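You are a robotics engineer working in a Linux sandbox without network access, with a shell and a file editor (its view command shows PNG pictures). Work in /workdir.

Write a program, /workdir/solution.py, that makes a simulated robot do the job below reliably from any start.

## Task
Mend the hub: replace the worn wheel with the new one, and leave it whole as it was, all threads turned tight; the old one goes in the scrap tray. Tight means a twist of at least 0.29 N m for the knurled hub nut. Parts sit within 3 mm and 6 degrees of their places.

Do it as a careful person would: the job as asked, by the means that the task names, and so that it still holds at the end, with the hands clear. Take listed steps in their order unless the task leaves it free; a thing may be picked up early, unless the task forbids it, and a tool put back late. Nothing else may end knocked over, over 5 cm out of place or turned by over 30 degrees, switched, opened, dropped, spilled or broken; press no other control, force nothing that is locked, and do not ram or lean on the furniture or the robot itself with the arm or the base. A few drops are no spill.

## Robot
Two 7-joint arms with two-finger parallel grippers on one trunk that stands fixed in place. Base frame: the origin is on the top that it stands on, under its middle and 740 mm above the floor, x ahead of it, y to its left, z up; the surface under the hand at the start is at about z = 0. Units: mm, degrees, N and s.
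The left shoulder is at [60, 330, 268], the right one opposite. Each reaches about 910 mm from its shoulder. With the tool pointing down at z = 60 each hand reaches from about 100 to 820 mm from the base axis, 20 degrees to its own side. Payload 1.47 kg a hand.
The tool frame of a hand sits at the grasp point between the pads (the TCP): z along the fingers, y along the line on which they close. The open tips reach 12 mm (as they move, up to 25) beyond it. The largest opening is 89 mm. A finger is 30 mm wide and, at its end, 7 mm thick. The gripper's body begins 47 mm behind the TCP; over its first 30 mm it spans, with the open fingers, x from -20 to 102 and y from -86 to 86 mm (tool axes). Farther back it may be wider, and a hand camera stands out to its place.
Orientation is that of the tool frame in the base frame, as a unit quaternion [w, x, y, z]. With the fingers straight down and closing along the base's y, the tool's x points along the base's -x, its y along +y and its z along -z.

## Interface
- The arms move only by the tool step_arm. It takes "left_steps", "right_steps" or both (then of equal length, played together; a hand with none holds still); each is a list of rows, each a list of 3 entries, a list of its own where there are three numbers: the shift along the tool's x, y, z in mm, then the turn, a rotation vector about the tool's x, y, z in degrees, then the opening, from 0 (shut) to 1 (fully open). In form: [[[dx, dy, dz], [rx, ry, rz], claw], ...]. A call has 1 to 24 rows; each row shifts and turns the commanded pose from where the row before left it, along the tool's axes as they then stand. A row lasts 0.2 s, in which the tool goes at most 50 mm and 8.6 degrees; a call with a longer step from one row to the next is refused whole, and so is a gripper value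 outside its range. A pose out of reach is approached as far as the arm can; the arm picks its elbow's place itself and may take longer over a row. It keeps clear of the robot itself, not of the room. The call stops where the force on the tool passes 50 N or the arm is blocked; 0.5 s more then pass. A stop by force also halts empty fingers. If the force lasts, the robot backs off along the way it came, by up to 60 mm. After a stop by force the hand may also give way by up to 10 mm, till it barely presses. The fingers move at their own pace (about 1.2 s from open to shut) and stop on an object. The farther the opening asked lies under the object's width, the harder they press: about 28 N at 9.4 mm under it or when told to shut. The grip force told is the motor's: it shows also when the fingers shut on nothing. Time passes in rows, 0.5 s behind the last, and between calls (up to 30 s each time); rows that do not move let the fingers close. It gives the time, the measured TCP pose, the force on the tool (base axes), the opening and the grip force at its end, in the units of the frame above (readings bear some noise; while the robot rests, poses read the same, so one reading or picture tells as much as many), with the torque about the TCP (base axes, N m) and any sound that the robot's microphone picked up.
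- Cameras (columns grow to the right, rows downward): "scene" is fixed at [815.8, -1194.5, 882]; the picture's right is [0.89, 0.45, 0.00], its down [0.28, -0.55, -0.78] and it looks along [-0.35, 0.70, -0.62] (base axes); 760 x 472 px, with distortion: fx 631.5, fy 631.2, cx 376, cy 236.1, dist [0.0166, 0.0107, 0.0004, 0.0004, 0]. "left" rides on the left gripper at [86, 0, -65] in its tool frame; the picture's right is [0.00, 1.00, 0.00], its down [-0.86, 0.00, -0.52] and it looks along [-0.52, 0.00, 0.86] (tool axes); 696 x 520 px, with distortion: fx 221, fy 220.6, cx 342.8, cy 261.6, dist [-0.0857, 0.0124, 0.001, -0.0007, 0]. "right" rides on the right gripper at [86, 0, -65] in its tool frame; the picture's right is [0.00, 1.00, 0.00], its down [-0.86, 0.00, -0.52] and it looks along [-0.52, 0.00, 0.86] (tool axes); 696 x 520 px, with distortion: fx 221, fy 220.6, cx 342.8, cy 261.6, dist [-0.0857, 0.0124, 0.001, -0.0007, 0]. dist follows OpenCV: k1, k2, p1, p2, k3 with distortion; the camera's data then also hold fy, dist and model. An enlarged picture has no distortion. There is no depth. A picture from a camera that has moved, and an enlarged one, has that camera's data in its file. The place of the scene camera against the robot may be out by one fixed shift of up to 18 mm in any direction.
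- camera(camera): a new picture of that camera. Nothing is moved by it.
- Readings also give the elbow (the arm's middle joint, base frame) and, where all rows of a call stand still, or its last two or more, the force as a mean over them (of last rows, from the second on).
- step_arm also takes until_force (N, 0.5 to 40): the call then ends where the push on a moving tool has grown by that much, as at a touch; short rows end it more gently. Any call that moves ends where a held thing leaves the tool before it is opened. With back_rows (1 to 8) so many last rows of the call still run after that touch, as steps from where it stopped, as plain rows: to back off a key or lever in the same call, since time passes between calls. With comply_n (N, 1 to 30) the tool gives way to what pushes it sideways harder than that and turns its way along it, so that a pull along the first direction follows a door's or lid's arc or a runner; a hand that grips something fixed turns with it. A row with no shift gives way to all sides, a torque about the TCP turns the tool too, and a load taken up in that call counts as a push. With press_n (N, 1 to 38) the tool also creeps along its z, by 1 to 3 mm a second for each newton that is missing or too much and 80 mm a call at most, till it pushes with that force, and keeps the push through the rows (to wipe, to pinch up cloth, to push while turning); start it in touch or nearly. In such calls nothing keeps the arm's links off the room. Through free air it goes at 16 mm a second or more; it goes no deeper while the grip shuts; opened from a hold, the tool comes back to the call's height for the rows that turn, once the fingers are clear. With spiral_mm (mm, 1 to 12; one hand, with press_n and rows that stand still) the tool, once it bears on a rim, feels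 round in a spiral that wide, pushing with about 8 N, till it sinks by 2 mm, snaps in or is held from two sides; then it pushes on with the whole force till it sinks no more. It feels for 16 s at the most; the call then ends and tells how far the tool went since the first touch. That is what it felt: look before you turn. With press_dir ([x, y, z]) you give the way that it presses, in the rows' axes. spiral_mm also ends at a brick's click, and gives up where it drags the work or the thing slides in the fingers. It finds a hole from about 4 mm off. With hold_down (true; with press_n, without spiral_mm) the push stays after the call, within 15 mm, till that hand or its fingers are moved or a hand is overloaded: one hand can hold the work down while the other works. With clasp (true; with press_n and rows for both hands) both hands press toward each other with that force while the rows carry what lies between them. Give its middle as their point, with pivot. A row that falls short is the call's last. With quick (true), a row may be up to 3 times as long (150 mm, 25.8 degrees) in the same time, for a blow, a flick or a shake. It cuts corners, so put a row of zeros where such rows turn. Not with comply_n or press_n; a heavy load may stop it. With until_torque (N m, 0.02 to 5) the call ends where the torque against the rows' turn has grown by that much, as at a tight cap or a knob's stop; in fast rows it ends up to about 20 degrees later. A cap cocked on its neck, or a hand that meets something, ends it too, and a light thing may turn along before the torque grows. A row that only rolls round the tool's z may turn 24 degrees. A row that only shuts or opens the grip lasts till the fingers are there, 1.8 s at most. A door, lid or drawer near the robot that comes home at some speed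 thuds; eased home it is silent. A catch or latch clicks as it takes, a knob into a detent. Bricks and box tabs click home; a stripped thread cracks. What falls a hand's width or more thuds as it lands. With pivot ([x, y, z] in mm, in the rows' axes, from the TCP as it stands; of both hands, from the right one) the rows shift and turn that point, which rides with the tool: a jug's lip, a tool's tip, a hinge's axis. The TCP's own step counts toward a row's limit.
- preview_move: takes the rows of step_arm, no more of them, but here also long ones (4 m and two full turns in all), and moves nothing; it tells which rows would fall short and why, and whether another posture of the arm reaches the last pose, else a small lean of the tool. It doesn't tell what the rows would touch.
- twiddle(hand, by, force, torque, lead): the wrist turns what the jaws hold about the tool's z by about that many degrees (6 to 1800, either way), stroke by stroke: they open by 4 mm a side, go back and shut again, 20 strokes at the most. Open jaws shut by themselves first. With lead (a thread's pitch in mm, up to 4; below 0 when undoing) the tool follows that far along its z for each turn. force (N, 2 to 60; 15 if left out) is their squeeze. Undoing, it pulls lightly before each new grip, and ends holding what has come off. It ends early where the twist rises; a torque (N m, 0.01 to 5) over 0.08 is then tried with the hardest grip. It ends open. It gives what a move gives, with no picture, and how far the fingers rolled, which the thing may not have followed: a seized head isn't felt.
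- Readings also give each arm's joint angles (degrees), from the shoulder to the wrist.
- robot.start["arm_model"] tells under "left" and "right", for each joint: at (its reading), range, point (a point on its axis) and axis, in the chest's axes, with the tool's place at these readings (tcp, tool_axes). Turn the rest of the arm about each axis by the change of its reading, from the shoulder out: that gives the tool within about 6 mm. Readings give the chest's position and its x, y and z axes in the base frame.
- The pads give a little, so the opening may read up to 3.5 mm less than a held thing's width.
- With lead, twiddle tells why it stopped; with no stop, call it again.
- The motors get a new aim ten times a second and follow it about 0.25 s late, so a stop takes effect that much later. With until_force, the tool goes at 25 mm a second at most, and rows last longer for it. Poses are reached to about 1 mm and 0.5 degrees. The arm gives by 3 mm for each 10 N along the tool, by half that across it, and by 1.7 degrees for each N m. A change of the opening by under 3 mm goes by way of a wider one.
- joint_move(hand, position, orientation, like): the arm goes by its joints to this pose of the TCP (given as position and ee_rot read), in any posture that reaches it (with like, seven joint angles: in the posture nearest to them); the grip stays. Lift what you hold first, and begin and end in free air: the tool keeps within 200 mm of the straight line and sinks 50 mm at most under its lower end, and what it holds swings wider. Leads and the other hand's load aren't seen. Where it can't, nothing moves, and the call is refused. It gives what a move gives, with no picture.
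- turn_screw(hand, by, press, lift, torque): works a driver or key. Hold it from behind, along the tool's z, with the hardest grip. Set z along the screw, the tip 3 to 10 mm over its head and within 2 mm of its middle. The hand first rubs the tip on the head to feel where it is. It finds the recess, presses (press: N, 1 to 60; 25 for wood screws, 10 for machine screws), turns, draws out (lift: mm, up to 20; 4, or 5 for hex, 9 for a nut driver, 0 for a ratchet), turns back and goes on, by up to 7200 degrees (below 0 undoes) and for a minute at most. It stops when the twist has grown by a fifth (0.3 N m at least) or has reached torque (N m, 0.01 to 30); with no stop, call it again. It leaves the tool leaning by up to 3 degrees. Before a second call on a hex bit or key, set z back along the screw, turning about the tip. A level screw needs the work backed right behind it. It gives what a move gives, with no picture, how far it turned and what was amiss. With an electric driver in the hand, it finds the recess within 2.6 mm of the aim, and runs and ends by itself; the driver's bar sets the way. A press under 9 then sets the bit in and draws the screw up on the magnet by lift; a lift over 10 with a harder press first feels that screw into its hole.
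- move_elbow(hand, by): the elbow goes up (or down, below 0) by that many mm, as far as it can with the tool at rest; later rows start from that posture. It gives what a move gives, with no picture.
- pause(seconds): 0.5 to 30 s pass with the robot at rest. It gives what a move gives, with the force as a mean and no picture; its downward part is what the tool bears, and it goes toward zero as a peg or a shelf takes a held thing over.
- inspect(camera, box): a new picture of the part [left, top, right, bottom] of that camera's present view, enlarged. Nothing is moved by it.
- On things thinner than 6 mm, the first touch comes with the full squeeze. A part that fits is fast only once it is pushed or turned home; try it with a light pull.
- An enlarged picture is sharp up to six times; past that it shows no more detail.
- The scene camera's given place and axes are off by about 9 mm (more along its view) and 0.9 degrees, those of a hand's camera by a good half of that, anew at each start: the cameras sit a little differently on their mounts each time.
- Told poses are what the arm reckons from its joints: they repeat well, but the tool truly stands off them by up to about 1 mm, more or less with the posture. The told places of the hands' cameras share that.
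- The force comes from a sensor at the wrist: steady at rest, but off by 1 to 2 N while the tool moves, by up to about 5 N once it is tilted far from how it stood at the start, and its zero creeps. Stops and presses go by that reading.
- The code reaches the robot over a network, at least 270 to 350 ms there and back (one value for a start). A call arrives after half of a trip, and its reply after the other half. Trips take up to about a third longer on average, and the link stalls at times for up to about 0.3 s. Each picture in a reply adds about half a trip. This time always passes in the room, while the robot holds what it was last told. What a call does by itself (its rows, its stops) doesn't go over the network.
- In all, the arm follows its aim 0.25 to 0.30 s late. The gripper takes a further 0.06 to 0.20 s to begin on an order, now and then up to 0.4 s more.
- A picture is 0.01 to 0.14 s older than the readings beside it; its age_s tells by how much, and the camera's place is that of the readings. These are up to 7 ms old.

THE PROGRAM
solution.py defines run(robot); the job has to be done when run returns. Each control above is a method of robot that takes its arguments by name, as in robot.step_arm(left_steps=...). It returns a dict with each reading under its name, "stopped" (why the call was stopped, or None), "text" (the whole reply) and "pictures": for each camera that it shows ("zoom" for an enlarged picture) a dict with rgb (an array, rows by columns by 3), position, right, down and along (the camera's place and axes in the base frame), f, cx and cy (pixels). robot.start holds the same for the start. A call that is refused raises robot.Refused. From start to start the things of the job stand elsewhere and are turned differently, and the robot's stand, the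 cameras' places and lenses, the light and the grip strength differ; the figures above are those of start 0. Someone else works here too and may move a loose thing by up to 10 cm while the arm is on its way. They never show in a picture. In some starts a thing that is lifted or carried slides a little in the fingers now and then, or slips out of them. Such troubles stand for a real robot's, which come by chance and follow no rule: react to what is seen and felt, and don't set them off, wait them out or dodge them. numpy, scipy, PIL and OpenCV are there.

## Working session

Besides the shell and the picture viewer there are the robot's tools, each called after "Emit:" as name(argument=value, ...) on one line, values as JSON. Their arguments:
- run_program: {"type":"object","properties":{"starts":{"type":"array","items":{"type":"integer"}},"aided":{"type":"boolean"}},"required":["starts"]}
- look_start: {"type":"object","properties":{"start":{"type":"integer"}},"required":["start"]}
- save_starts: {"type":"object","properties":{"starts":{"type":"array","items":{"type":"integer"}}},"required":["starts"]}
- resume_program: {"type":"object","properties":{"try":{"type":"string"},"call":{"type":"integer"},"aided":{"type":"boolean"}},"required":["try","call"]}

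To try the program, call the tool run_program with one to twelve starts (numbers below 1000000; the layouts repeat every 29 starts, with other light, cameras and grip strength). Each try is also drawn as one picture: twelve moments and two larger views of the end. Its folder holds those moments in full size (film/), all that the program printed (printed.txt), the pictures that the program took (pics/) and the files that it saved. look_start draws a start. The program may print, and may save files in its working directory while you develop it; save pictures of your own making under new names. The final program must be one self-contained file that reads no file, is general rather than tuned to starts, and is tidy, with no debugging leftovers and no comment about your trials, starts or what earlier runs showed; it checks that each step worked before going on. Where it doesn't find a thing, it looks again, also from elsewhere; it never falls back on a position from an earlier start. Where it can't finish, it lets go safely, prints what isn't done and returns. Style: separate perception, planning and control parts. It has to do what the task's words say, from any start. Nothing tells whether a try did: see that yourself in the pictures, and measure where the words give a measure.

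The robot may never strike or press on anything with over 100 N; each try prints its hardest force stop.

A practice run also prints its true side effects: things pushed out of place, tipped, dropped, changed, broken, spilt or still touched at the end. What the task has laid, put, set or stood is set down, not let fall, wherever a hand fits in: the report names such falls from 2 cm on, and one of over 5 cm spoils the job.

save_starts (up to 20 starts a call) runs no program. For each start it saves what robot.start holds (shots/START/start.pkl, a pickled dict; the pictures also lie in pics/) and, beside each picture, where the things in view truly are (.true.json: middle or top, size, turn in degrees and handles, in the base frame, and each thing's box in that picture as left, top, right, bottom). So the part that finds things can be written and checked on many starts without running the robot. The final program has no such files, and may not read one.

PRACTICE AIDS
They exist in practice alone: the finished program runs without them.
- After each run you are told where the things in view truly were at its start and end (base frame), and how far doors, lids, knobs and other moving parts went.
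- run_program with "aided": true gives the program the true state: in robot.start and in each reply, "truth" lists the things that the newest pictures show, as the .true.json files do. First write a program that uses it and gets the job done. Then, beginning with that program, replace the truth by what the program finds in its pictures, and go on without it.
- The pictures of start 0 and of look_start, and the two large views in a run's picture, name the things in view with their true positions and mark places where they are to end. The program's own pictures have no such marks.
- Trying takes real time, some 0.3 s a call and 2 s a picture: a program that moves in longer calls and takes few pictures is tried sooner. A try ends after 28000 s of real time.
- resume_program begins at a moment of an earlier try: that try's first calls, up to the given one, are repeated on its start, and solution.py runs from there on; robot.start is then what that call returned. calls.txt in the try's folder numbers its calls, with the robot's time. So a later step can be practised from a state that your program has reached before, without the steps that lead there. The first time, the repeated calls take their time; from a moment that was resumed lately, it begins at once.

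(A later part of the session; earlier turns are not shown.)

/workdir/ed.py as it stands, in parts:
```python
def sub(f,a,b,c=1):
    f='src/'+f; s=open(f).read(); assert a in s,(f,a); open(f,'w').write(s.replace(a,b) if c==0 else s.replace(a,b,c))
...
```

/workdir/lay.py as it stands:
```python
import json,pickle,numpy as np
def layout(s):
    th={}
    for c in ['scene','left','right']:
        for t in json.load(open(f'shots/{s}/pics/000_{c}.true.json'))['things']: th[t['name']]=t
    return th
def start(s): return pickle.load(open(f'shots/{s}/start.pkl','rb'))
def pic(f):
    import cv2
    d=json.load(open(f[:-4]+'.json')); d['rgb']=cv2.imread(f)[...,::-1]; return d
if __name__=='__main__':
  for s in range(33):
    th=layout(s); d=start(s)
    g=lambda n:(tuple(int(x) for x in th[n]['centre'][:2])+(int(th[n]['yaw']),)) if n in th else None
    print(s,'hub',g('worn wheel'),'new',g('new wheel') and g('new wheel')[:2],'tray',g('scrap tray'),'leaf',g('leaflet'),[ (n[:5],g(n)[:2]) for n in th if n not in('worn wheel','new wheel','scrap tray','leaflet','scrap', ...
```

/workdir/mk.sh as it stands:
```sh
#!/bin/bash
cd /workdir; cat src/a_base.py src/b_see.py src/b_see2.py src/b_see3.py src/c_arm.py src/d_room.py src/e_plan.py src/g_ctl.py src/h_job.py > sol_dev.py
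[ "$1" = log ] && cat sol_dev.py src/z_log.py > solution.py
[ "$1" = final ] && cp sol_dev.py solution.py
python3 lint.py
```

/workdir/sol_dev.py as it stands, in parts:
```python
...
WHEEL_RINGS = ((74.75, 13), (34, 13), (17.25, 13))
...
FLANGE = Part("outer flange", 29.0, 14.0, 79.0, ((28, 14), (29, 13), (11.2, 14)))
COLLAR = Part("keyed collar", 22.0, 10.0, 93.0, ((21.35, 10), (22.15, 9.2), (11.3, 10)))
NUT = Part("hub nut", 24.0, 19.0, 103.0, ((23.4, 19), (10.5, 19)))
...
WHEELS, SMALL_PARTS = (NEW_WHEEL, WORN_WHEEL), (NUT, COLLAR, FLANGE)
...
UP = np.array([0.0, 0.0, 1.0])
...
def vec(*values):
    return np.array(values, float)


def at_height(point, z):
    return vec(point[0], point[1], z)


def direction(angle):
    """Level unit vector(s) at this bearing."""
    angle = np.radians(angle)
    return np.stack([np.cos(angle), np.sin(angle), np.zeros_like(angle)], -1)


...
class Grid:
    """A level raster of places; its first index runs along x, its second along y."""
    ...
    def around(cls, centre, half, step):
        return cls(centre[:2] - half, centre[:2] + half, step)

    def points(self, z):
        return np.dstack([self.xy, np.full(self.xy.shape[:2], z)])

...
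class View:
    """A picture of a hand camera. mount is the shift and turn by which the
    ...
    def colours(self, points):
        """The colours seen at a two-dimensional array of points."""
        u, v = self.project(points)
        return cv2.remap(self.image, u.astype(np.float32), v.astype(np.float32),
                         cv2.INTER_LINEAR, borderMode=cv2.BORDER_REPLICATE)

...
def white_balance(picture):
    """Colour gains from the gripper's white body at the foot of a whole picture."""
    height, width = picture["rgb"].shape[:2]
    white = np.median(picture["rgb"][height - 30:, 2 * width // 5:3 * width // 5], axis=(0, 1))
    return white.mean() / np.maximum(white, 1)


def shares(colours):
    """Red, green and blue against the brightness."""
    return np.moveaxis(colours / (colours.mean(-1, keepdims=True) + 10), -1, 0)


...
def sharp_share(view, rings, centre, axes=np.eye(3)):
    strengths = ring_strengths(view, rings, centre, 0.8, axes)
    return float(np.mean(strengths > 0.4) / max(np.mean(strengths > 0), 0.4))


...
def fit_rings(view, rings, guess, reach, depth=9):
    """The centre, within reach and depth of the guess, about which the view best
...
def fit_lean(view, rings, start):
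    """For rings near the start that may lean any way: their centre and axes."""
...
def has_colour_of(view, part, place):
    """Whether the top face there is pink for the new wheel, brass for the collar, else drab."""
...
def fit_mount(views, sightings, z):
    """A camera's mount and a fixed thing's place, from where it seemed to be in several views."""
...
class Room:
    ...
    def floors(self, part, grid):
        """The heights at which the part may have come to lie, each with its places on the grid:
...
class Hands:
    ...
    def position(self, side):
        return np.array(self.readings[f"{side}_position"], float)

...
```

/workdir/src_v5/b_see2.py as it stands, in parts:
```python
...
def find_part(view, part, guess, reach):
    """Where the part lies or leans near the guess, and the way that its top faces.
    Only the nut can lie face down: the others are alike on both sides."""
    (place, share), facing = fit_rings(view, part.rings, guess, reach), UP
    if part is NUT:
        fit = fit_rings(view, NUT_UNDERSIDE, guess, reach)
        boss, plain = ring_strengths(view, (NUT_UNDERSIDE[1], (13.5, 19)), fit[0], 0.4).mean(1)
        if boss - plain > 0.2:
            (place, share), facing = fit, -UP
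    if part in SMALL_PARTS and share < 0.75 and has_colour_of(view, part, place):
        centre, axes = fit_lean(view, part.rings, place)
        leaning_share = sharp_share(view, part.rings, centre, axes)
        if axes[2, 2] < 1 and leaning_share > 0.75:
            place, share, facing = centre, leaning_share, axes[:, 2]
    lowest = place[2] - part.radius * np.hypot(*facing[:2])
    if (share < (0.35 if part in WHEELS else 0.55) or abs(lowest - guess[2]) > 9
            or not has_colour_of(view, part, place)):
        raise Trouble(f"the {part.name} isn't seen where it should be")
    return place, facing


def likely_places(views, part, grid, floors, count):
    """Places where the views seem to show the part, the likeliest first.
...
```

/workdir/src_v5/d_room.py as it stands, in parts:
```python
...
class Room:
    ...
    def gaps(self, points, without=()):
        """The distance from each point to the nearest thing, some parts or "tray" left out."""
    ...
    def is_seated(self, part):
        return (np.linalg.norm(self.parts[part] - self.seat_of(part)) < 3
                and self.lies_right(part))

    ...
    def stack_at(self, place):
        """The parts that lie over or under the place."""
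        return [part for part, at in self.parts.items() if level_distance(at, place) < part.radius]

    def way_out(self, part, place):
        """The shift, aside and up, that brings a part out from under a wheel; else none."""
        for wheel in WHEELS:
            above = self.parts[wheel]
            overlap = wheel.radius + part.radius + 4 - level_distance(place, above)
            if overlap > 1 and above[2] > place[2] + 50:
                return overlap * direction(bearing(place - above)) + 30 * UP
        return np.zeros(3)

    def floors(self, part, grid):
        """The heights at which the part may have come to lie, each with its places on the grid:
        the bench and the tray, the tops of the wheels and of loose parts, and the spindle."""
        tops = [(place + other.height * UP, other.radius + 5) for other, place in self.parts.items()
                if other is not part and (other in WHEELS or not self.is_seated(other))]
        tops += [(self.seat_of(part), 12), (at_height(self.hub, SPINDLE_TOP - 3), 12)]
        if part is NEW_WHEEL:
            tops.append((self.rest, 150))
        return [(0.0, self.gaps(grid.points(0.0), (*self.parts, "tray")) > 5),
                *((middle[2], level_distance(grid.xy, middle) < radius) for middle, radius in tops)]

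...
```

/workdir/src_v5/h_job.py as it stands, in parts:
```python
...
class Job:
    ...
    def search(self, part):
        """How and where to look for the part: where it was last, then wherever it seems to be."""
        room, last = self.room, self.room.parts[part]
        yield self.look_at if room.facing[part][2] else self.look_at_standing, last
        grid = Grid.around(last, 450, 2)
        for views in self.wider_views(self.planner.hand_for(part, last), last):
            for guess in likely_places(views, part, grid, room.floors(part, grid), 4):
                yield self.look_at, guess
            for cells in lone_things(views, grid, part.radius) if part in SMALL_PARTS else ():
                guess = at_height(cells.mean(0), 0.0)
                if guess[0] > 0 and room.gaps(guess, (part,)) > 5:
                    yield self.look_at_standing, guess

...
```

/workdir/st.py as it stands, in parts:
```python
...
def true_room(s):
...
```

Emit:
resume_program(try="061_start5043", call=319, aided=true)

```text
start 5043: the program ran to its end; ended at 731 s after 56 calls; force stops 0; side effects: none; picture: runs/062_start5043/film.png
truly, at the start (base frame, mm): new wheel middle [228.0, 210.0, 63.0], turned -77.0 degrees; outer flange middle [225.0, -110.0, 86.0], turned -90.0 degrees; keyed collar middle [225.0, -110.0, 98.0], turned -90.0 degrees; knurled hub nut middle [225.0, -110.0, 113.0], turned -90.0 degrees; worn wheel middle [225.0, -110.0, 73.0], turned -90.0 degrees; scrap top [280.0, -350.0, 4.0], turned -73.0 degrees; leaflet middle [535.0, -25.0, 133.0], turned -89.0 degrees; scrap tray middle [280.0, -350.0, 13.0], turned -73.0 degrees; wheel rest middle [228.0, 210.0, 33.0], turned -77.0 degrees
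truly, at the end (base frame, mm): new wheel middle [225.0, -110.0, 73.0], turned -79.0 degrees; outer flange middle [225.0, -110.0, 86.0], turned -173.0 degrees; keyed collar middle [225.0, -110.0, 98.0], turned -89.0 degrees; knurled hub nut middle [225.0, -110.0, 112.0], turned -105.0 degrees; worn wheel middle [287.0, -341.0, 11.0], turned -97.0 degrees; scrap top [280.0, -352.0, 4.0], turned -73.0 degrees; scrap tray middle [280.0, -352.0, 13.0], turned -73.0 degrees; leaflet middle [535.0, -25.0, 133.0], turned -89.0 degrees; wheel rest middle [227.0, 209.0, 33.0], turned -78.0 degrees
start 0.02 [(-111.0, 112.0)]
-1 -0.4 0.09 [(-111.0, 112.0)]
-2 -0.9 0.11 [(-111.0, 112.0)]
-3 -1.5 0.03 [(-111.0, 112.0)]
-4 -2.4 -0.08 [(-111.0, 112.0)]
-5 -3.1 -0.01 [(-111.0, 112.0)]
-6 -3.9 -0.11 [(-111.0, 112.0)]
-7 -4.3 -0.05 [(-111.0, 112.0)]
-8 -5.0 0.22 [(-111.0, 112.0)]
-9 -5.5 0.03 [(-111.0, 112.0)]
-10 -6.3 0.53 [(-111.0, 112.0)]
1 0.4 -0.17 [(-111.0, 112.0)]
2 1.0 -0.17 [(-111.0, 112.0)]
3 1.6 -0.4 [(-110.0, 112.0)]
4 1.9 -0.41 [(-110.0, 112.0)]
5 3.3 -0.42 [(-108.0, 112.0)]
6 3.8 -0.27 [(-108.0, 112.0)]
7 4.5 -0.27 [(-107.0, 112.0)]
8 5.1 -0.16 [(-107.0, 112.0)]
9 6.0 -0.34 [(-106.0, 112.0)]
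10 6.8 -0.05 [(-105.0, 112.0)]
```

```bash
cd /workdir && ./mk.sh final && cmp solution.py final_v1.py && python3 -c "
print([290000+29*7*k+l for k,l in enumerate([3,4,6,7,8,10,11,12,13,14,15,16])]); print([580000+29*11*k+l for k,l in enumerate([19,20,21,23,24,25,27,28,0,2,20,12])])"
```

```text
[290003, 290207, 290412, 290616, 290820, 291025, 291229, 291433, 291637, 291841, 292045, 292249]
[580019, 580339, 580659, 580980, 581300, 581620, 581941, 582261, 582552, 582873, 583210, 583521]
```

Emit:
run_program(starts=[290003,290207,290412,290616,290820,291025,291229,291433,291637,291841,292045,292249])

```text
start 290003: the program ran to its end; ended at 628 s after 308 calls; force stops 0; side effects: none; picture: runs/063_start290003/film.png
truly, at the start (base frame, mm): new wheel middle [155.0, 100.0, 63.0], turned -86.0 degrees; outer flange middle [275.0, -160.0, 86.0], turned -90.0 degrees; keyed collar middle [275.0, -160.0, 98.0], turned -90.0 degrees; knurled hub nut middle [275.0, -160.0, 113.0], turned -90.0 degrees; worn wheel middle [275.0, -160.0, 73.0], turned -90.0 degrees; scrap top [355.0, -441.0, 4.0], turned -56.0 degrees; leaflet middle [515.0, -42.0, 133.0], turned -89.0 degrees; scrap tray middle [355.0, -441.0, 13.0], turned -56.0 degrees; duct tape middle [630.0, -610.0, 24.0], turned -90.0 degrees; wheel rest middle [155.0, 100.0, 33.0], turned -86.0 degrees
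truly, at the end (base frame, mm): new wheel middle [275.0, -161.0, 73.0], turned -93.0 degrees; outer flange middle [275.0, -160.0, 86.0], turned -91.0 degrees; keyed collar middle [275.0, -160.0, 98.0], turned -90.0 degrees; knurled hub nut middle [275.0, -160.0, 112.0], turned -19.0 degrees; worn wheel middle [362.0, -427.0, 11.0], turned -90.0 degrees; scrap top [356.0, -441.0, 4.0], turned -56.0 degrees; wheel rest middle [155.0, 100.0, 33.0], turned -86.0 degrees; scrap tray middle [356.0, -441.0, 13.0], turned -56.0 degrees; leaflet middle [515.0, -42.0, 133.0], turned -89.0 degrees
The wheel is changed, and the nut is tight at 0.55 N m.

start 290207: the program ran to its end; ended at 640 s after 307 calls; force stops 0; side effects: none; picture: runs/063_start290207/film.png
truly, at the start (base frame, mm): new wheel middle [91.0, -142.0, 63.0], turned -25.0 degrees; outer flange middle [308.0, -202.0, 86.0], turned -45.0 degrees; keyed collar middle [308.0, -202.0, 98.0], turned -45.0 degrees; knurled hub nut middle [308.0, -202.0, 113.0], turned -45.0 degrees; worn wheel middle [308.0, -202.0, 73.0], turned -45.0 degrees; scrap top [473.0, -448.0, 4.0], turned -48.0 degrees; leaflet middle [455.0, 75.0, 133.0], turned -51.0 degrees; scrap tray middle [473.0, -448.0, 13.0], turned -48.0 degrees
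truly, at the end (base frame, mm): new wheel middle [307.0, -201.0, 73.0], turned -51.0 degrees; outer flange middle [307.0, -202.0, 86.0], turned -46.0 degrees; keyed collar middle [307.0, -202.0, 98.0], turned -45.0 degrees; knurled hub nut middle [308.0, -202.0, 112.0], turned 19.0 degrees; worn wheel middle [479.0, -453.0, 11.0], turned -44.0 degrees; scrap top [473.0, -449.0, 4.0], turned -48.0 degrees; leaflet middle [455.0, 75.0, 133.0], turned -51.0 degrees; scrap tray middle [473.0, -449.0, 13.0], turned -48.0 degrees
The wheel is changed, and the nut is tight at 0.57 N m.

start 290412: the program ran to its end; ended at 634 s after 291 calls; force stops 0; side effects: none; picture: runs/063_start290412/film.png
truly, at the start (base frame, mm): new wheel middle [94.0, -153.0, 63.0], turned -61.0 degrees; outer flange middle [308.0, -202.0, 86.0], turned -45.0 degrees; keyed collar middle [308.0, -202.0, 98.0], turned -45.0 degrees; knurled hub nut middle [308.0, -202.0, 113.0], turned -45.0 degrees; worn wheel middle [308.0, -202.0, 73.0], turned -45.0 degrees; scrap top [497.0, -428.0, 4.0], turned -44.0 degrees; scrap tray middle [497.0, -428.0, 13.0], turned -44.0 degrees; leaflet middle [581.0, -95.0, 133.0], turned -49.0 degrees
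truly, at the end (base frame, mm): new wheel middle [307.0, -201.0, 73.0], turned -78.0 degrees; outer flange middle [307.0, -201.0, 86.0], turned -47.0 degrees; keyed collar middle [308.0, -202.0, 98.0], turned -46.0 degrees; knurled hub nut middle [308.0, -202.0, 112.0], turned 20.0 degrees; worn wheel middle [500.0, -413.0, 10.0], turned -45.0 degrees; scrap top [497.0, -428.0, 4.0], turned -44.0 degrees; scrap tray middle [497.0, -428.0, 13.0], turned -44.0 degrees
The wheel is changed, and the nut is tight at 0.61 N m.

start 290616: the program ran to its end; ended at 942 s after 441 calls; force stops 0; side effects: none; picture: runs/063_start290616/film.png
truly, at the start (base frame, mm): new wheel middle [150.0, 96.0, 63.0], turned -35.0 degrees; outer flange middle [237.0, -131.0, 86.0], turned -45.0 degrees; keyed collar middle [237.0, -131.0, 98.0], turned -45.0 degrees; knurled hub nut middle [237.0, -131.0, 113.0], turned -45.0 degrees; worn wheel middle [237.0, -131.0, 73.0], turned -45.0 degrees; scrap top [406.0, -327.0, 4.0], turned -44.0 degrees; leaflet middle [495.0, -21.0, 133.0], turned -49.0 degrees; scrap tray middle [406.0, -327.0, 13.0], turned -44.0 degrees
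truly, at the end (base frame, mm): new wheel middle [237.0, -131.0, 73.0], turned -44.0 degrees; outer flange middle [237.0, -131.0, 86.0], turned 51.0 degrees; keyed collar middle [237.0, -131.0, 98.0], turned -46.0 degrees; knurled hub nut middle [237.0, -131.0, 112.0], turned -13.0 degrees; worn wheel middle [410.0, -311.0, 11.0], turned -45.0 degrees; scrap top [406.0, -328.0, 4.0], turned -44.0 degrees; leaflet middle [495.0, -21.0, 133.0], turned -49.0 degrees; wheel rest middle [151.0, 96.0, 33.0], turned -36.0 degrees; scrap tray middle [406.0, -328.0, 13.0], turned -44.0 degrees
Trouble: stopped in row 8 (left hand): the held thing left the tool; the commanded pose is now the measured one.
Trouble: the outer flange isn't to be found.
Trouble: the outer flange isn't to be found.
Trouble: the outer flange isn't in the fingers.
The wheel is changed, and the nut is tight at 0.54 N m.

start 290820: the program ran to its end; ended at 577 s after 290 calls; force stops 0; side effects: none; picture: runs/063_start290820/film.png
truly, at the start (base frame, mm): new wheel middle [215.0, 60.0, 63.0], turned -58.0 degrees; outer flange middle [308.0, -131.0, 86.0], turned -45.0 degrees; keyed collar middle [308.0, -131.0, 98.0], turned -45.0 degrees; knurled hub nut middle [308.0, -131.0, 113.0], turned -45.0 degrees; worn wheel middle [308.0, -131.0, 73.0], turned -45.0 degrees; scrap top [423.0, -336.0, 4.0], turned -23.0 degrees; leaflet middle [555.0, 82.0, 133.0], turned -49.0 degrees; scrap tray middle [423.0, -336.0, 13.0], turned -23.0 degrees; wheel rest middle [215.0, 60.0, 33.0], turned -58.0 degrees
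truly, at the end (base frame, mm): new wheel middle [307.0, -131.0, 73.0], turned -58.0 degrees; outer flange middle [308.0, -131.0, 86.0], turned -46.0 degrees; keyed collar middle [308.0, -131.0, 98.0], turned -45.0 degrees; knurled hub nut middle [308.0, -131.0, 112.0], turned -3.0 degrees; worn wheel middle [419.0, -323.0, 11.0], turned -44.0 degrees; scrap top [423.0, -336.0, 4.0], turned -23.0 degrees; wheel rest middle [215.0, 60.0, 33.0], turned -58.0 degrees; leaflet middle [555.0, 82.0, 133.0], turned -49.0 degrees; scrap tray middle [423.0, -336.0, 13.0], turned -23.0 degrees
The wheel is changed, and the nut is tight at 0.52 N m.

start 291025: the program ran to its end; ended at 730 s after 349 calls; force stops 0; side effects: none; picture: runs/063_start291025/film.png
truly, at the start (base frame, mm): new wheel middle [190.0, 16.0, 63.0], turned -73.0 degrees; outer flange middle [308.0, -202.0, 86.0], turned -45.0 degrees; keyed collar middle [308.0, -202.0, 98.0], turned -45.0 degrees; knurled hub nut middle [308.0, -202.0, 113.0], turned -45.0 degrees; worn wheel middle [308.0, -202.0, 73.0], turned -45.0 degrees; scrap top [468.0, -369.0, 4.0], turned -31.0 degrees; scrap tray middle [468.0, -369.0, 13.0], turned -31.0 degrees; leaflet middle [585.0, -100.0, 133.0], turned -43.0 degrees; wheel rest middle [190.0, 16.0, 33.0], turned -73.0 degrees
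truly, at the end (base frame, mm): new wheel middle [308.0, -202.0, 73.0], turned -74.0 degrees; outer flange middle [307.0, -202.0, 86.0], turned -47.0 degrees; keyed collar middle [308.0, -202.0, 98.0], turned -45.0 degrees; knurled hub nut middle [308.0, -202.0, 112.0], turned 22.0 degrees; worn wheel middle [467.0, -354.0, 11.0], turned -45.0 degrees; scrap top [468.0, -370.0, 4.0], turned -31.0 degrees; wheel rest middle [190.0, 16.0, 33.0], turned -73.0 degrees; scrap tray middle [468.0, -370.0, 13.0], turned -31.0 degrees
Trouble: the keyed collar doesn't go on to the spindle.
Trouble: stopped in row 8 (left hand): the held thing left the tool; the commanded pose is now the measured one.
The wheel is changed, and the nut is tight at 0.57 N m.

start 291229: the program ran to its end; ended at 619 s after 305 calls; force stops 0; side effects: none; picture: runs/063_start291229/film.png
truly, at the start (base frame, mm): new wheel middle [213.0, 8.0, 63.0], turned -44.0 degrees; outer flange middle [308.0, -202.0, 86.0], turned -45.0 degrees; keyed collar middle [308.0, -202.0, 98.0], turned -45.0 degrees; knurled hub nut middle [308.0, -202.0, 113.0], turned -45.0 degrees; worn wheel middle [308.0, -202.0, 73.0], turned -45.0 degrees; scrap top [494.0, -374.0, 4.0], turned -65.0 degrees; scrap tray middle [494.0, -374.0, 13.0], turned -65.0 degrees; leaflet middle [471.0, 60.0, 133.0], turned -36.0 degrees; wheel rest middle [213.0, 8.0, 33.0], turned -44.0 degrees
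truly, at the end (base frame, mm): new wheel middle [307.0, -201.0, 73.0], turned -44.0 degrees; outer flange middle [308.0, -202.0, 86.0], turned -72.0 degrees; keyed collar middle [308.0, -202.0, 98.0], turned -47.0 degrees; knurled hub nut middle [308.0, -202.0, 112.0], turned 27.0 degrees; worn wheel middle [496.0, -374.0, 11.0], turned -45.0 degrees; scrap top [495.0, -374.0, 4.0], turned -65.0 degrees; leaflet middle [471.0, 60.0, 133.0], turned -36.0 degrees; wheel rest middle [213.0, 8.0, 33.0], turned -44.0 degrees
The wheel is changed, and the nut is tight at 0.48 N m.

start 291433: the program ran to its end; ended at 612 s after 288 calls; force stops 0; side effects: none; picture: runs/063_start291433/film.png
truly, at the start (base frame, mm): new wheel middle [82.0, 137.0, 63.0], turned -69.0 degrees; outer flange middle [237.0, -131.0, 86.0], turned -45.0 degrees; keyed collar middle [237.0, -131.0, 98.0], turned -45.0 degrees; knurled hub nut middle [237.0, -131.0, 113.0], turned -45.0 degrees; worn wheel middle [237.0, -131.0, 73.0], turned -45.0 degrees; scrap top [363.0, -380.0, 4.0], turned -67.0 degrees; leaflet middle [494.0, -8.0, 133.0], turned -52.0 degrees; scrap tray middle [363.0, -380.0, 13.0], turned -67.0 degrees
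truly, at the end (base frame, mm): new wheel middle [237.0, -131.0, 73.0], turned -101.0 degrees; outer flange middle [237.0, -131.0, 86.0], turned -46.0 degrees; keyed collar middle [237.0, -131.0, 98.0], turned -46.0 degrees; knurled hub nut middle [237.0, -131.0, 112.0], turned -12.0 degrees; worn wheel middle [363.0, -378.0, 11.0], turned -45.0 degrees; scrap top [364.0, -381.0, 4.0], turned -67.0 degrees; leaflet middle [494.0, -8.0, 133.0], turned -52.0 degrees; scrap tray middle [364.0, -381.0, 13.0], turned -67.0 degrees; wheel rest middle [82.0, 137.0, 33.0], turned -69.0 degrees
The wheel is changed, and the nut is tight at 0.52 N m.

start 291637: the simulator could not run this start; take another

start 291841: the program ran to its end; ended at 659 s after 324 calls; force stops 0; side effects: none; picture: runs/063_start291841/film.png
truly, at the start (base frame, mm): new wheel middle [109.0, 149.0, 63.0], turned -81.0 degrees; outer flange middle [225.0, -110.0, 86.0], turned -90.0 degrees; keyed collar middle [225.0, -110.0, 98.0], turned -90.0 degrees; knurled hub nut middle [225.0, -110.0, 113.0], turned -90.0 degrees; worn wheel middle [225.0, -110.0, 73.0], turned -90.0 degrees; scrap top [291.0, -398.0, 4.0], turned -94.0 degrees; leaflet middle [541.0, -88.0, 133.0], turned -89.0 degrees; scrap tray middle [291.0, -398.0, 13.0], turned -94.0 degrees; duct tape middle [580.0, -560.0, 24.0], turned -90.0 degrees
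truly, at the end (base frame, mm): new wheel middle [225.0, -110.0, 73.0], turned -80.0 degrees; outer flange middle [225.0, -110.0, 86.0], turned -128.0 degrees; keyed collar middle [225.0, -110.0, 98.0], turned -90.0 degrees; knurled hub nut middle [225.0, -110.0, 112.0], turned -111.0 degrees; worn wheel middle [294.0, -394.0, 11.0], turned -90.0 degrees; scrap top [292.0, -398.0, 4.0], turned -94.0 degrees; scrap tray middle [292.0, -398.0, 13.0], turned -94.0 degrees; wheel rest middle [107.0, 148.0, 33.0], turned -80.0 degrees; leaflet middle [541.0, -88.0, 133.0], turned -89.0 degrees
Trouble: stopped in row 7 (left hand): the held thing left the tool; the commanded pose is now the measured one.
Trouble: the outer flange isn't in the fingers.
The wheel is changed, and the nut is tight at 0.52 N m.

start 292045: the program ran to its end; ended at 632 s after 302 calls; force stops 0; side effects: none; picture: runs/063_start292045/film.png
truly, at the start (base frame, mm): new wheel middle [182.0, -49.0, 63.0], turned -67.0 degrees; outer flange middle [308.0, -202.0, 86.0], turned -45.0 degrees; keyed collar middle [308.0, -202.0, 98.0], turned -45.0 degrees; knurled hub nut middle [308.0, -202.0, 113.0], turned -45.0 degrees; worn wheel middle [308.0, -202.0, 73.0], turned -45.0 degrees; scrap top [506.0, -413.0, 4.0], turned -28.0 degrees; leaflet middle [472.0, 18.0, 133.0], turned -36.0 degrees; wheel rest middle [182.0, -49.0, 33.0], turned -67.0 degrees; scrap tray middle [506.0, -413.0, 13.0], turned -28.0 degrees
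truly, at the end (base frame, mm): new wheel middle [307.0, -201.0, 73.0], turned -69.0 degrees; outer flange middle [308.0, -201.0, 86.0], turned -46.0 degrees; keyed collar middle [308.0, -202.0, 98.0], turned -45.0 degrees; knurled hub nut middle [308.0, -202.0, 112.0], turned 6.0 degrees; worn wheel middle [502.0, -396.0, 11.0], turned -47.0 degrees; scrap top [506.0, -413.0, 4.0], turned -28.0 degrees; leaflet middle [472.0, 18.0, 133.0], turned -36.0 degrees; wheel rest middle [182.0, -49.0, 33.0], turned -67.0 degrees
The wheel is changed, and the nut is tight at 0.78 N m.

start 292249: the program ran to its end; ended at 594 s after 284 calls; force stops 0; side effects: none; picture: runs/063_start292249/film.png
truly, at the start (base frame, mm): new wheel middle [122.0, -108.0, 63.0], turned -74.0 degrees; outer flange middle [343.0, -166.0, 86.0], turned -45.0 degrees; keyed collar middle [343.0, -166.0, 98.0], turned -45.0 degrees; knurled hub nut middle [343.0, -166.0, 113.0], turned -45.0 degrees; worn wheel middle [343.0, -166.0, 73.0], turned -45.0 degrees; scrap top [447.0, -371.0, 4.0], turned -73.0 degrees; leaflet middle [600.0, -45.0, 133.0], turned -54.0 degrees; scrap tray middle [447.0, -371.0, 13.0], turned -73.0 degrees; wheel rest middle [122.0, -108.0, 33.0], turned -74.0 degrees
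truly, at the end (base frame, mm): new wheel middle [343.0, -166.0, 73.0], turned -73.0 degrees; outer flange middle [343.0, -166.0, 86.0], turned -45.0 degrees; keyed collar middle [343.0, -166.0, 98.0], turned -45.0 degrees; knurled hub nut middle [343.0, -166.0, 112.0], turned 22.0 degrees; worn wheel middle [449.0, -372.0, 11.0], turned -45.0 degrees; scrap top [448.0, -372.0, 4.0], turned -73.0 degrees; wheel rest middle [123.0, -108.0, 33.0], turned -73.0 degrees; scrap tray middle [448.0, -372.0, 13.0], turned -73.0 degrees
The wheel is changed, and the nut is tight at 0.50 N m.
```

```bash
cd /workdir && ls runs/063_start291637 2>&1 | head; cat runs/063_start291637/printed.txt 2>/dev/null | head; wc -l runs/063_start291637/calls.txt; ls runs/063_start290616/pics | grep png | sed 's/.png//; s/_zoom/z/; s/_left/L/; s/_right/R/' | tr '\n' ' '; cat > mont.py <<'EOF'
import cv2,glob,numpy as np,sys
d,a,b,out=sys.argv[1],int(sys.argv[2]),int(sys.argv[3]),sys.argv[4]
Z=[f for f in sorted(glob.glob(f'/workdir/runs/{d}/pics/*_zoom.png')) if a<=int(f[-12:-9])<=b]
im=[cv2.resize(cv2.imread(f),(220,220)) for f in Z]
for i,f in zip(im,Z): cv2.putText(i,f[-12:-9],(3,15),0,0.5,(0,255,255),1)
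while len(im)%6: im.append(0*im[0])
cv2.imwrite(out,np.vstack([np.hstack(im[k:k+6]) for k in range(0,len(im),6)]))
EOF
```

```text
ls: cannot access 'runs/063_start291637': No such file or directory
000L 000R 000_scene 004L 007L 010L 012R 014R 017R 021z 024z 026z 029z 033z 036z 038z 041z 044z 046z 050z 102z 103z 104z 106z 109z 121z 124z 127z 135z 137L 140L 144z 147z 150z 154z 156z 158L 160L 163L 165R 167R 169R 173z 177z 180z 184z 189z 191L 193L 198z 200z 204z 207z 210L 212L 215L 217R 219R 221R 225z 228z 232z 236z 239z 241L 244L 248z 250z 253z 272z 275z 288R 297z 337z 341z 348z 386z 389z 391z 400z 403z 408z 418z 421z 424z 429z 437z 438z 442z 444z 449z 494z wc: runs/063_start291637/calls.txt: No such file or directory
```

```bash
cd /workdir && python3 mont.py 063_start290616 135 253 m_616.png
```

```text
(no output)
```

View /workdir/m_616.png

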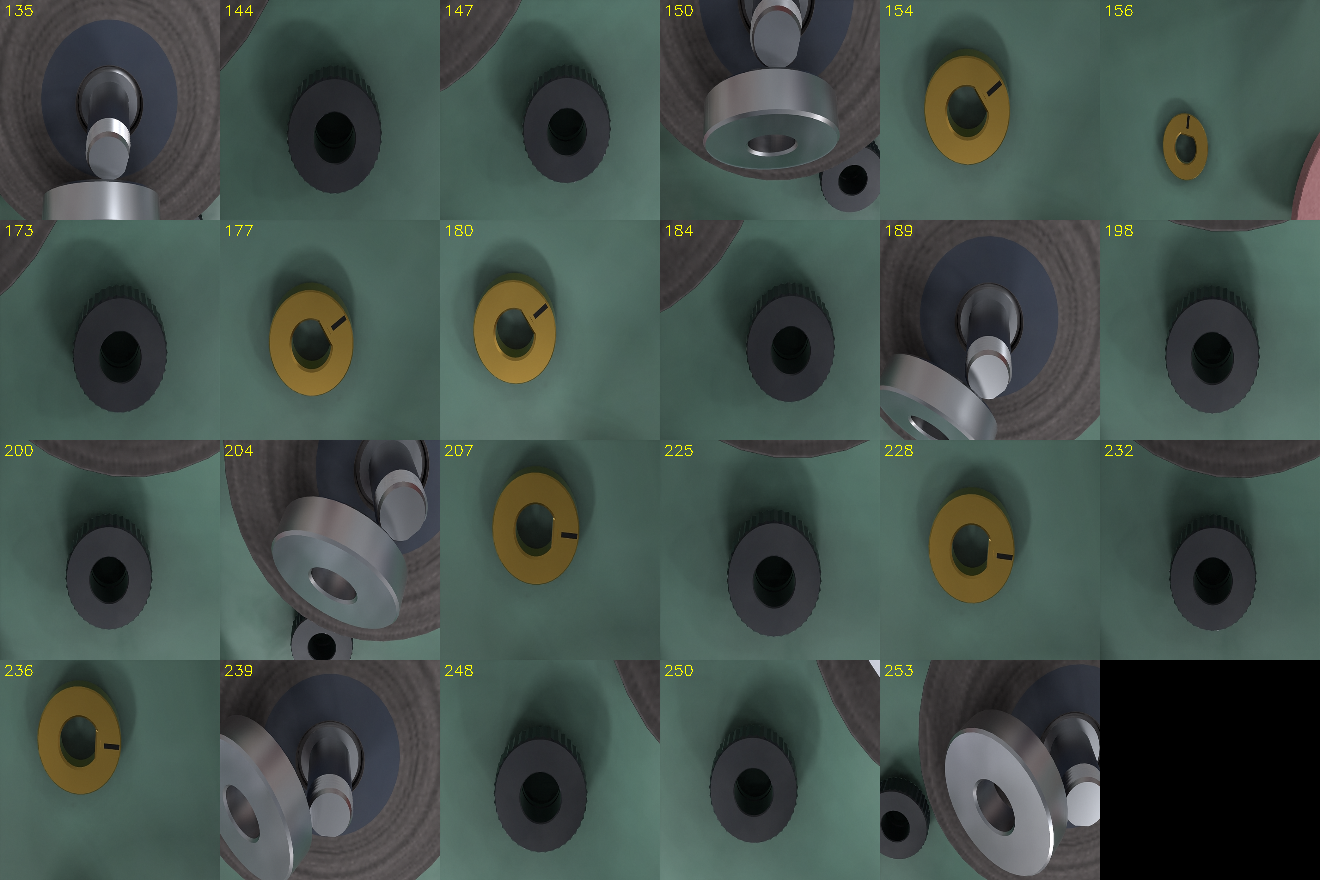

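```bash
cd /workdir && cat > t_lean9.py <<'EOF'
from st import *
import glob
d='runs/063_start290616'; hub=vec(237,-131,66)
Z=sorted(glob.glob(d+'/pics/*_zoom.png')); bal=white_balance(pic(f'{d}/pics/000_left.png'))
views=[View(pic(f),bal) for f in Z[4:8]]
m,h,e=fit_mount(views,[fit_rings(v,WHEEL_RINGS[:1],hub,32,24)[0] for v in views],66)
V=lambda n:View(pic(glob.glob(f'{d}/pics/{n}_*.png')[0]),bal,m)
def centre_of(v,z):
    H,W=v.image.shape[:2]; r=vec((W/2-v.lens['cx'])/v.lens['f'],(H/2-v.lens['cy'])/v.lens['f'],1)@v.axes
    return v.position+r*(z-v.position[2])/r[2]
if __name__=='__main__':
  for n in (150,204,253):
    v=V(n); g=at_height(centre_of(v,93),79); p,s=fit_rings(v,FLANGE.rings,g,15)
    c,a=fit_lean(v,FLANGE.rings,p)
    print(n,'guess',g,'fit',p,round(s,2),has_colour_of(v,FLANGE,p),'lean',c,a[:,2]*100,round(sharp_share(v,FLANGE.rings,c,a),2),has_colour_of(v,FLANGE,c),'low',c[2]-29*np.hypot(*a[:2,2]))
  for n in (150,204):
    v=V(n); print(n,sharp_share(v,FLANGE.rings,c,a),has_colour_of(v,FLANGE,c), shares(v.colours((c+14*a[:,2]+20*direction(np.arange(0,360,90))@a.T)[None]))[:,0].T*100)
EOF
python3 t_lean9.py
```

```text
150 guess [ 209.7 -112.1   79. ] fit [ 203.3 -108.2   87.6] 0.39 False lean [ 213.5 -114.9   97.7] [-52.7  30.5  79.3] 0.87 True low 80.02180639805388
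204 guess [ 210.7 -108.7   79. ] fit [ 195.9 -112.4   65.9] 0.45 True lean [ 195.9 -112.4   65.9] [  0.   0. 100.] 0.47 True low 65.88294332684558
253 guess [ 208.9 -104.9   79. ] fit [ 211.  -110.2   94.3] 0.53 True lean [ 212.5 -115.5   93.9] [-52.2  30.1  79.8] 0.96 True low 76.38706512499908
150 0.35555555555555557 True [[80.4 91.8 90.2]
 [79.8 95.8 90.2]
 [77.9 94.9 88.5]
 [84.1 92.6 91.9]]
204 0.39166666666666666 True [[90.5 92.3 94.9]
 [86.1 92.1 92.8]
 [85.9 95.5 93.2]
 [88.1 92.6 93.4]]
```

```bash
cd /workdir && cat > e1.py <<'EOF'
from ed import *
sub('b_see2.py','''    if part in SMALL_PARTS and share < 0.75 and has_colour_of(view, part, place):
        centre, axes = fit_lean(view, part.rings, place)
        leaning_share = sharp_share(view, part.rings, centre, axes)
        if axes[2, 2] < 1 and leaning_share > 0.75:
            place, share, facing = centre, leaning_share, axes[:, 2]
''','''    for start in (place, guess + part.radius / 2 * UP):
        if part in SMALL_PARTS and share < 0.75 and has_colour_of(view, part, start):
            centre, axes = fit_lean(view, part.rings, start)
            leaning_share = sharp_share(view, part.rings, centre, axes)
            if axes[2, 2] < 1 and leaning_share > 0.75:
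                place, share, facing = centre, leaning_share, axes[:, 2]
''')
EOF
python3 e1.py; ./mk.sh; cat > t_lean10.py <<'EOF'
from t_lean9 import *
import time
for n,z in ((135,79),(144,0),(147,19),(150,79),(189,79),(204,79),(239,79),(253,79)):
    v=V(n); g=at_height(centre_of(v,z+14),z); t=time.time()
    try: r=find_part(v,FLANGE,g,15); r=(r[0],r[1]*100)
    except Trouble as e: r=e
    print(n,g,r,round(time.time()-t,1))
hands,room,pl=true_room(290616%29)
room.parts[NUT]=at_height(centre_of(V(144),19),0); room.parts[COLLAR]=at_height(centre_of(V(154),10),0); print(room.parts[NUT],room.parts[COLLAR])
grid=Grid.around(room.parts[FLANGE],450,2)
for pair in ((137,140),(191,193),(241,244)):
    views=[V(n) for n in pair]; print(likely_places(views,FLANGE,grid,room.floors(FLANGE,grid),10))
EOF
python3 t_lean10.py
```

```text
135 [ 242.2 -136.2   79. ] the outer flange isn't seen where it should be 0.1
144 [ 110.2 -121.     0. ] the outer flange isn't seen where it should be 6.8
147 [ 119.7 -120.4   19. ] the outer flange isn't seen where it should be 0.2
150 [ 209.7 -112.1   79. ] (array([ 212. , -114.2,   95.3]), array([-52.5,  30.3,  79.5])) 2.1
189 [ 242.9 -132.    79. ] the outer flange isn't seen where it should be 0.1
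204 [ 210.7 -108.7   79. ] (array([ 211.9, -114.8,   94.1]), array([-52.,  30.,  80.])) 4.2
239 [ 240.8 -128.8   79. ] the outer flange isn't seen where it should be 0.1
253 [ 208.9 -104.9   79. ] (array([ 212.5, -115.5,   93.9]), array([-52.2,  30.1,  79.8])) 2.2
[ 111.6 -122.4    0. ] [272.7 207.2   0. ]
[array([ 107., -115.,    0.]), array([ 117., -117.,   19.]), array([ 205., -109.,   79.]), array([269., 209.,   0.]), array([267., 197.,  10.]), array([ 241., -135.,   79.]), array([ 241., -135.,   79.]), array([-75.,  65.,   0.]), array([ 227., -125.,  110.]), array([-107.,   65.,    0.])]
[array([ 107., -115.,    0.]), array([ 117., -117.,   19.]), array([ 205., -109.,   79.]), array([269., 207.,   0.]), array([267., 197.,  10.]), array([ 241., -135.,   79.]), array([ 241., -135.,   79.]), array([-83.,  67.,   0.]), array([ 227., -125.,  110.]), array([ 55., 277.,   0.])]
[array([ 107., -115.,    0.]), array([ 117., -117.,   19.]), array([ 205., -109.,   79.]), array([267., 207.,   0.]), array([267., 197.,  10.]), array([ 241., -135.,   79.]), array([ 241., -135.,   79.]), array([-83.,  65.,   0.]), array([ 227., -125.,  110.]), array([ 57., 275.,   0.])]
```

```bash
cd /workdir && cat > e1.py <<'EOF'
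from ed import *
sub('h_job.py','''        """How and where to look for the part: where it was last, then wherever it seems to be."""
''','''        """How and where to look for the part: where it was last, then wherever
        it seems to be, and of those places last the ones that other parts had."""
''')
sub('h_job.py','''            for guess in likely_places(views, part, grid, room.floors(part, grid), 4):
                yield self.look_at, guess
''','''            guesses = likely_places(views, part, grid, room.floors(part, grid), 7)
            for guess in sorted(guesses, key=partial(room.is_taken, part)):
                yield self.look_at, guess
''')
sub('d_room.py','''    def way_out(self''','''    def is_taken(self, part, place):
        """Whether another small part was left loose at this place."""
        return any(other in SMALL_PARTS and other is not part and not self.is_seated(other)
                   for other in self.stack_at(place))

    def way_out(self''')
sub('d_room.py','''        return [(0.0, self.gaps(grid.points(0.0), (*self.parts, "tray")) > 5),
''','''        bench = (self.gaps(grid.points(0.0), (*self.parts, "tray")) > 5) & (grid.xy[..., 0] > 0)
        return [(0.0, bench),
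''')
EOF
python3 e1.py; ./mk.sh log; python3 mont.py 063_start291229 250 330 m_229.png; ls runs/063_start291229/pics | grep png | sed 's/.png//; s/_zoom/z/; s/_left/L/; s/_right/R/' | tr '\n' ' ' | cut -c130-
```

```text
 121z 125z 128z 140R 149z 191z 195z 204z 243z 245z 249z 254z 264z 267z 270z 275z 284z 285z 286z 288z 297z 298z 300z 303z 308z 351z 
```

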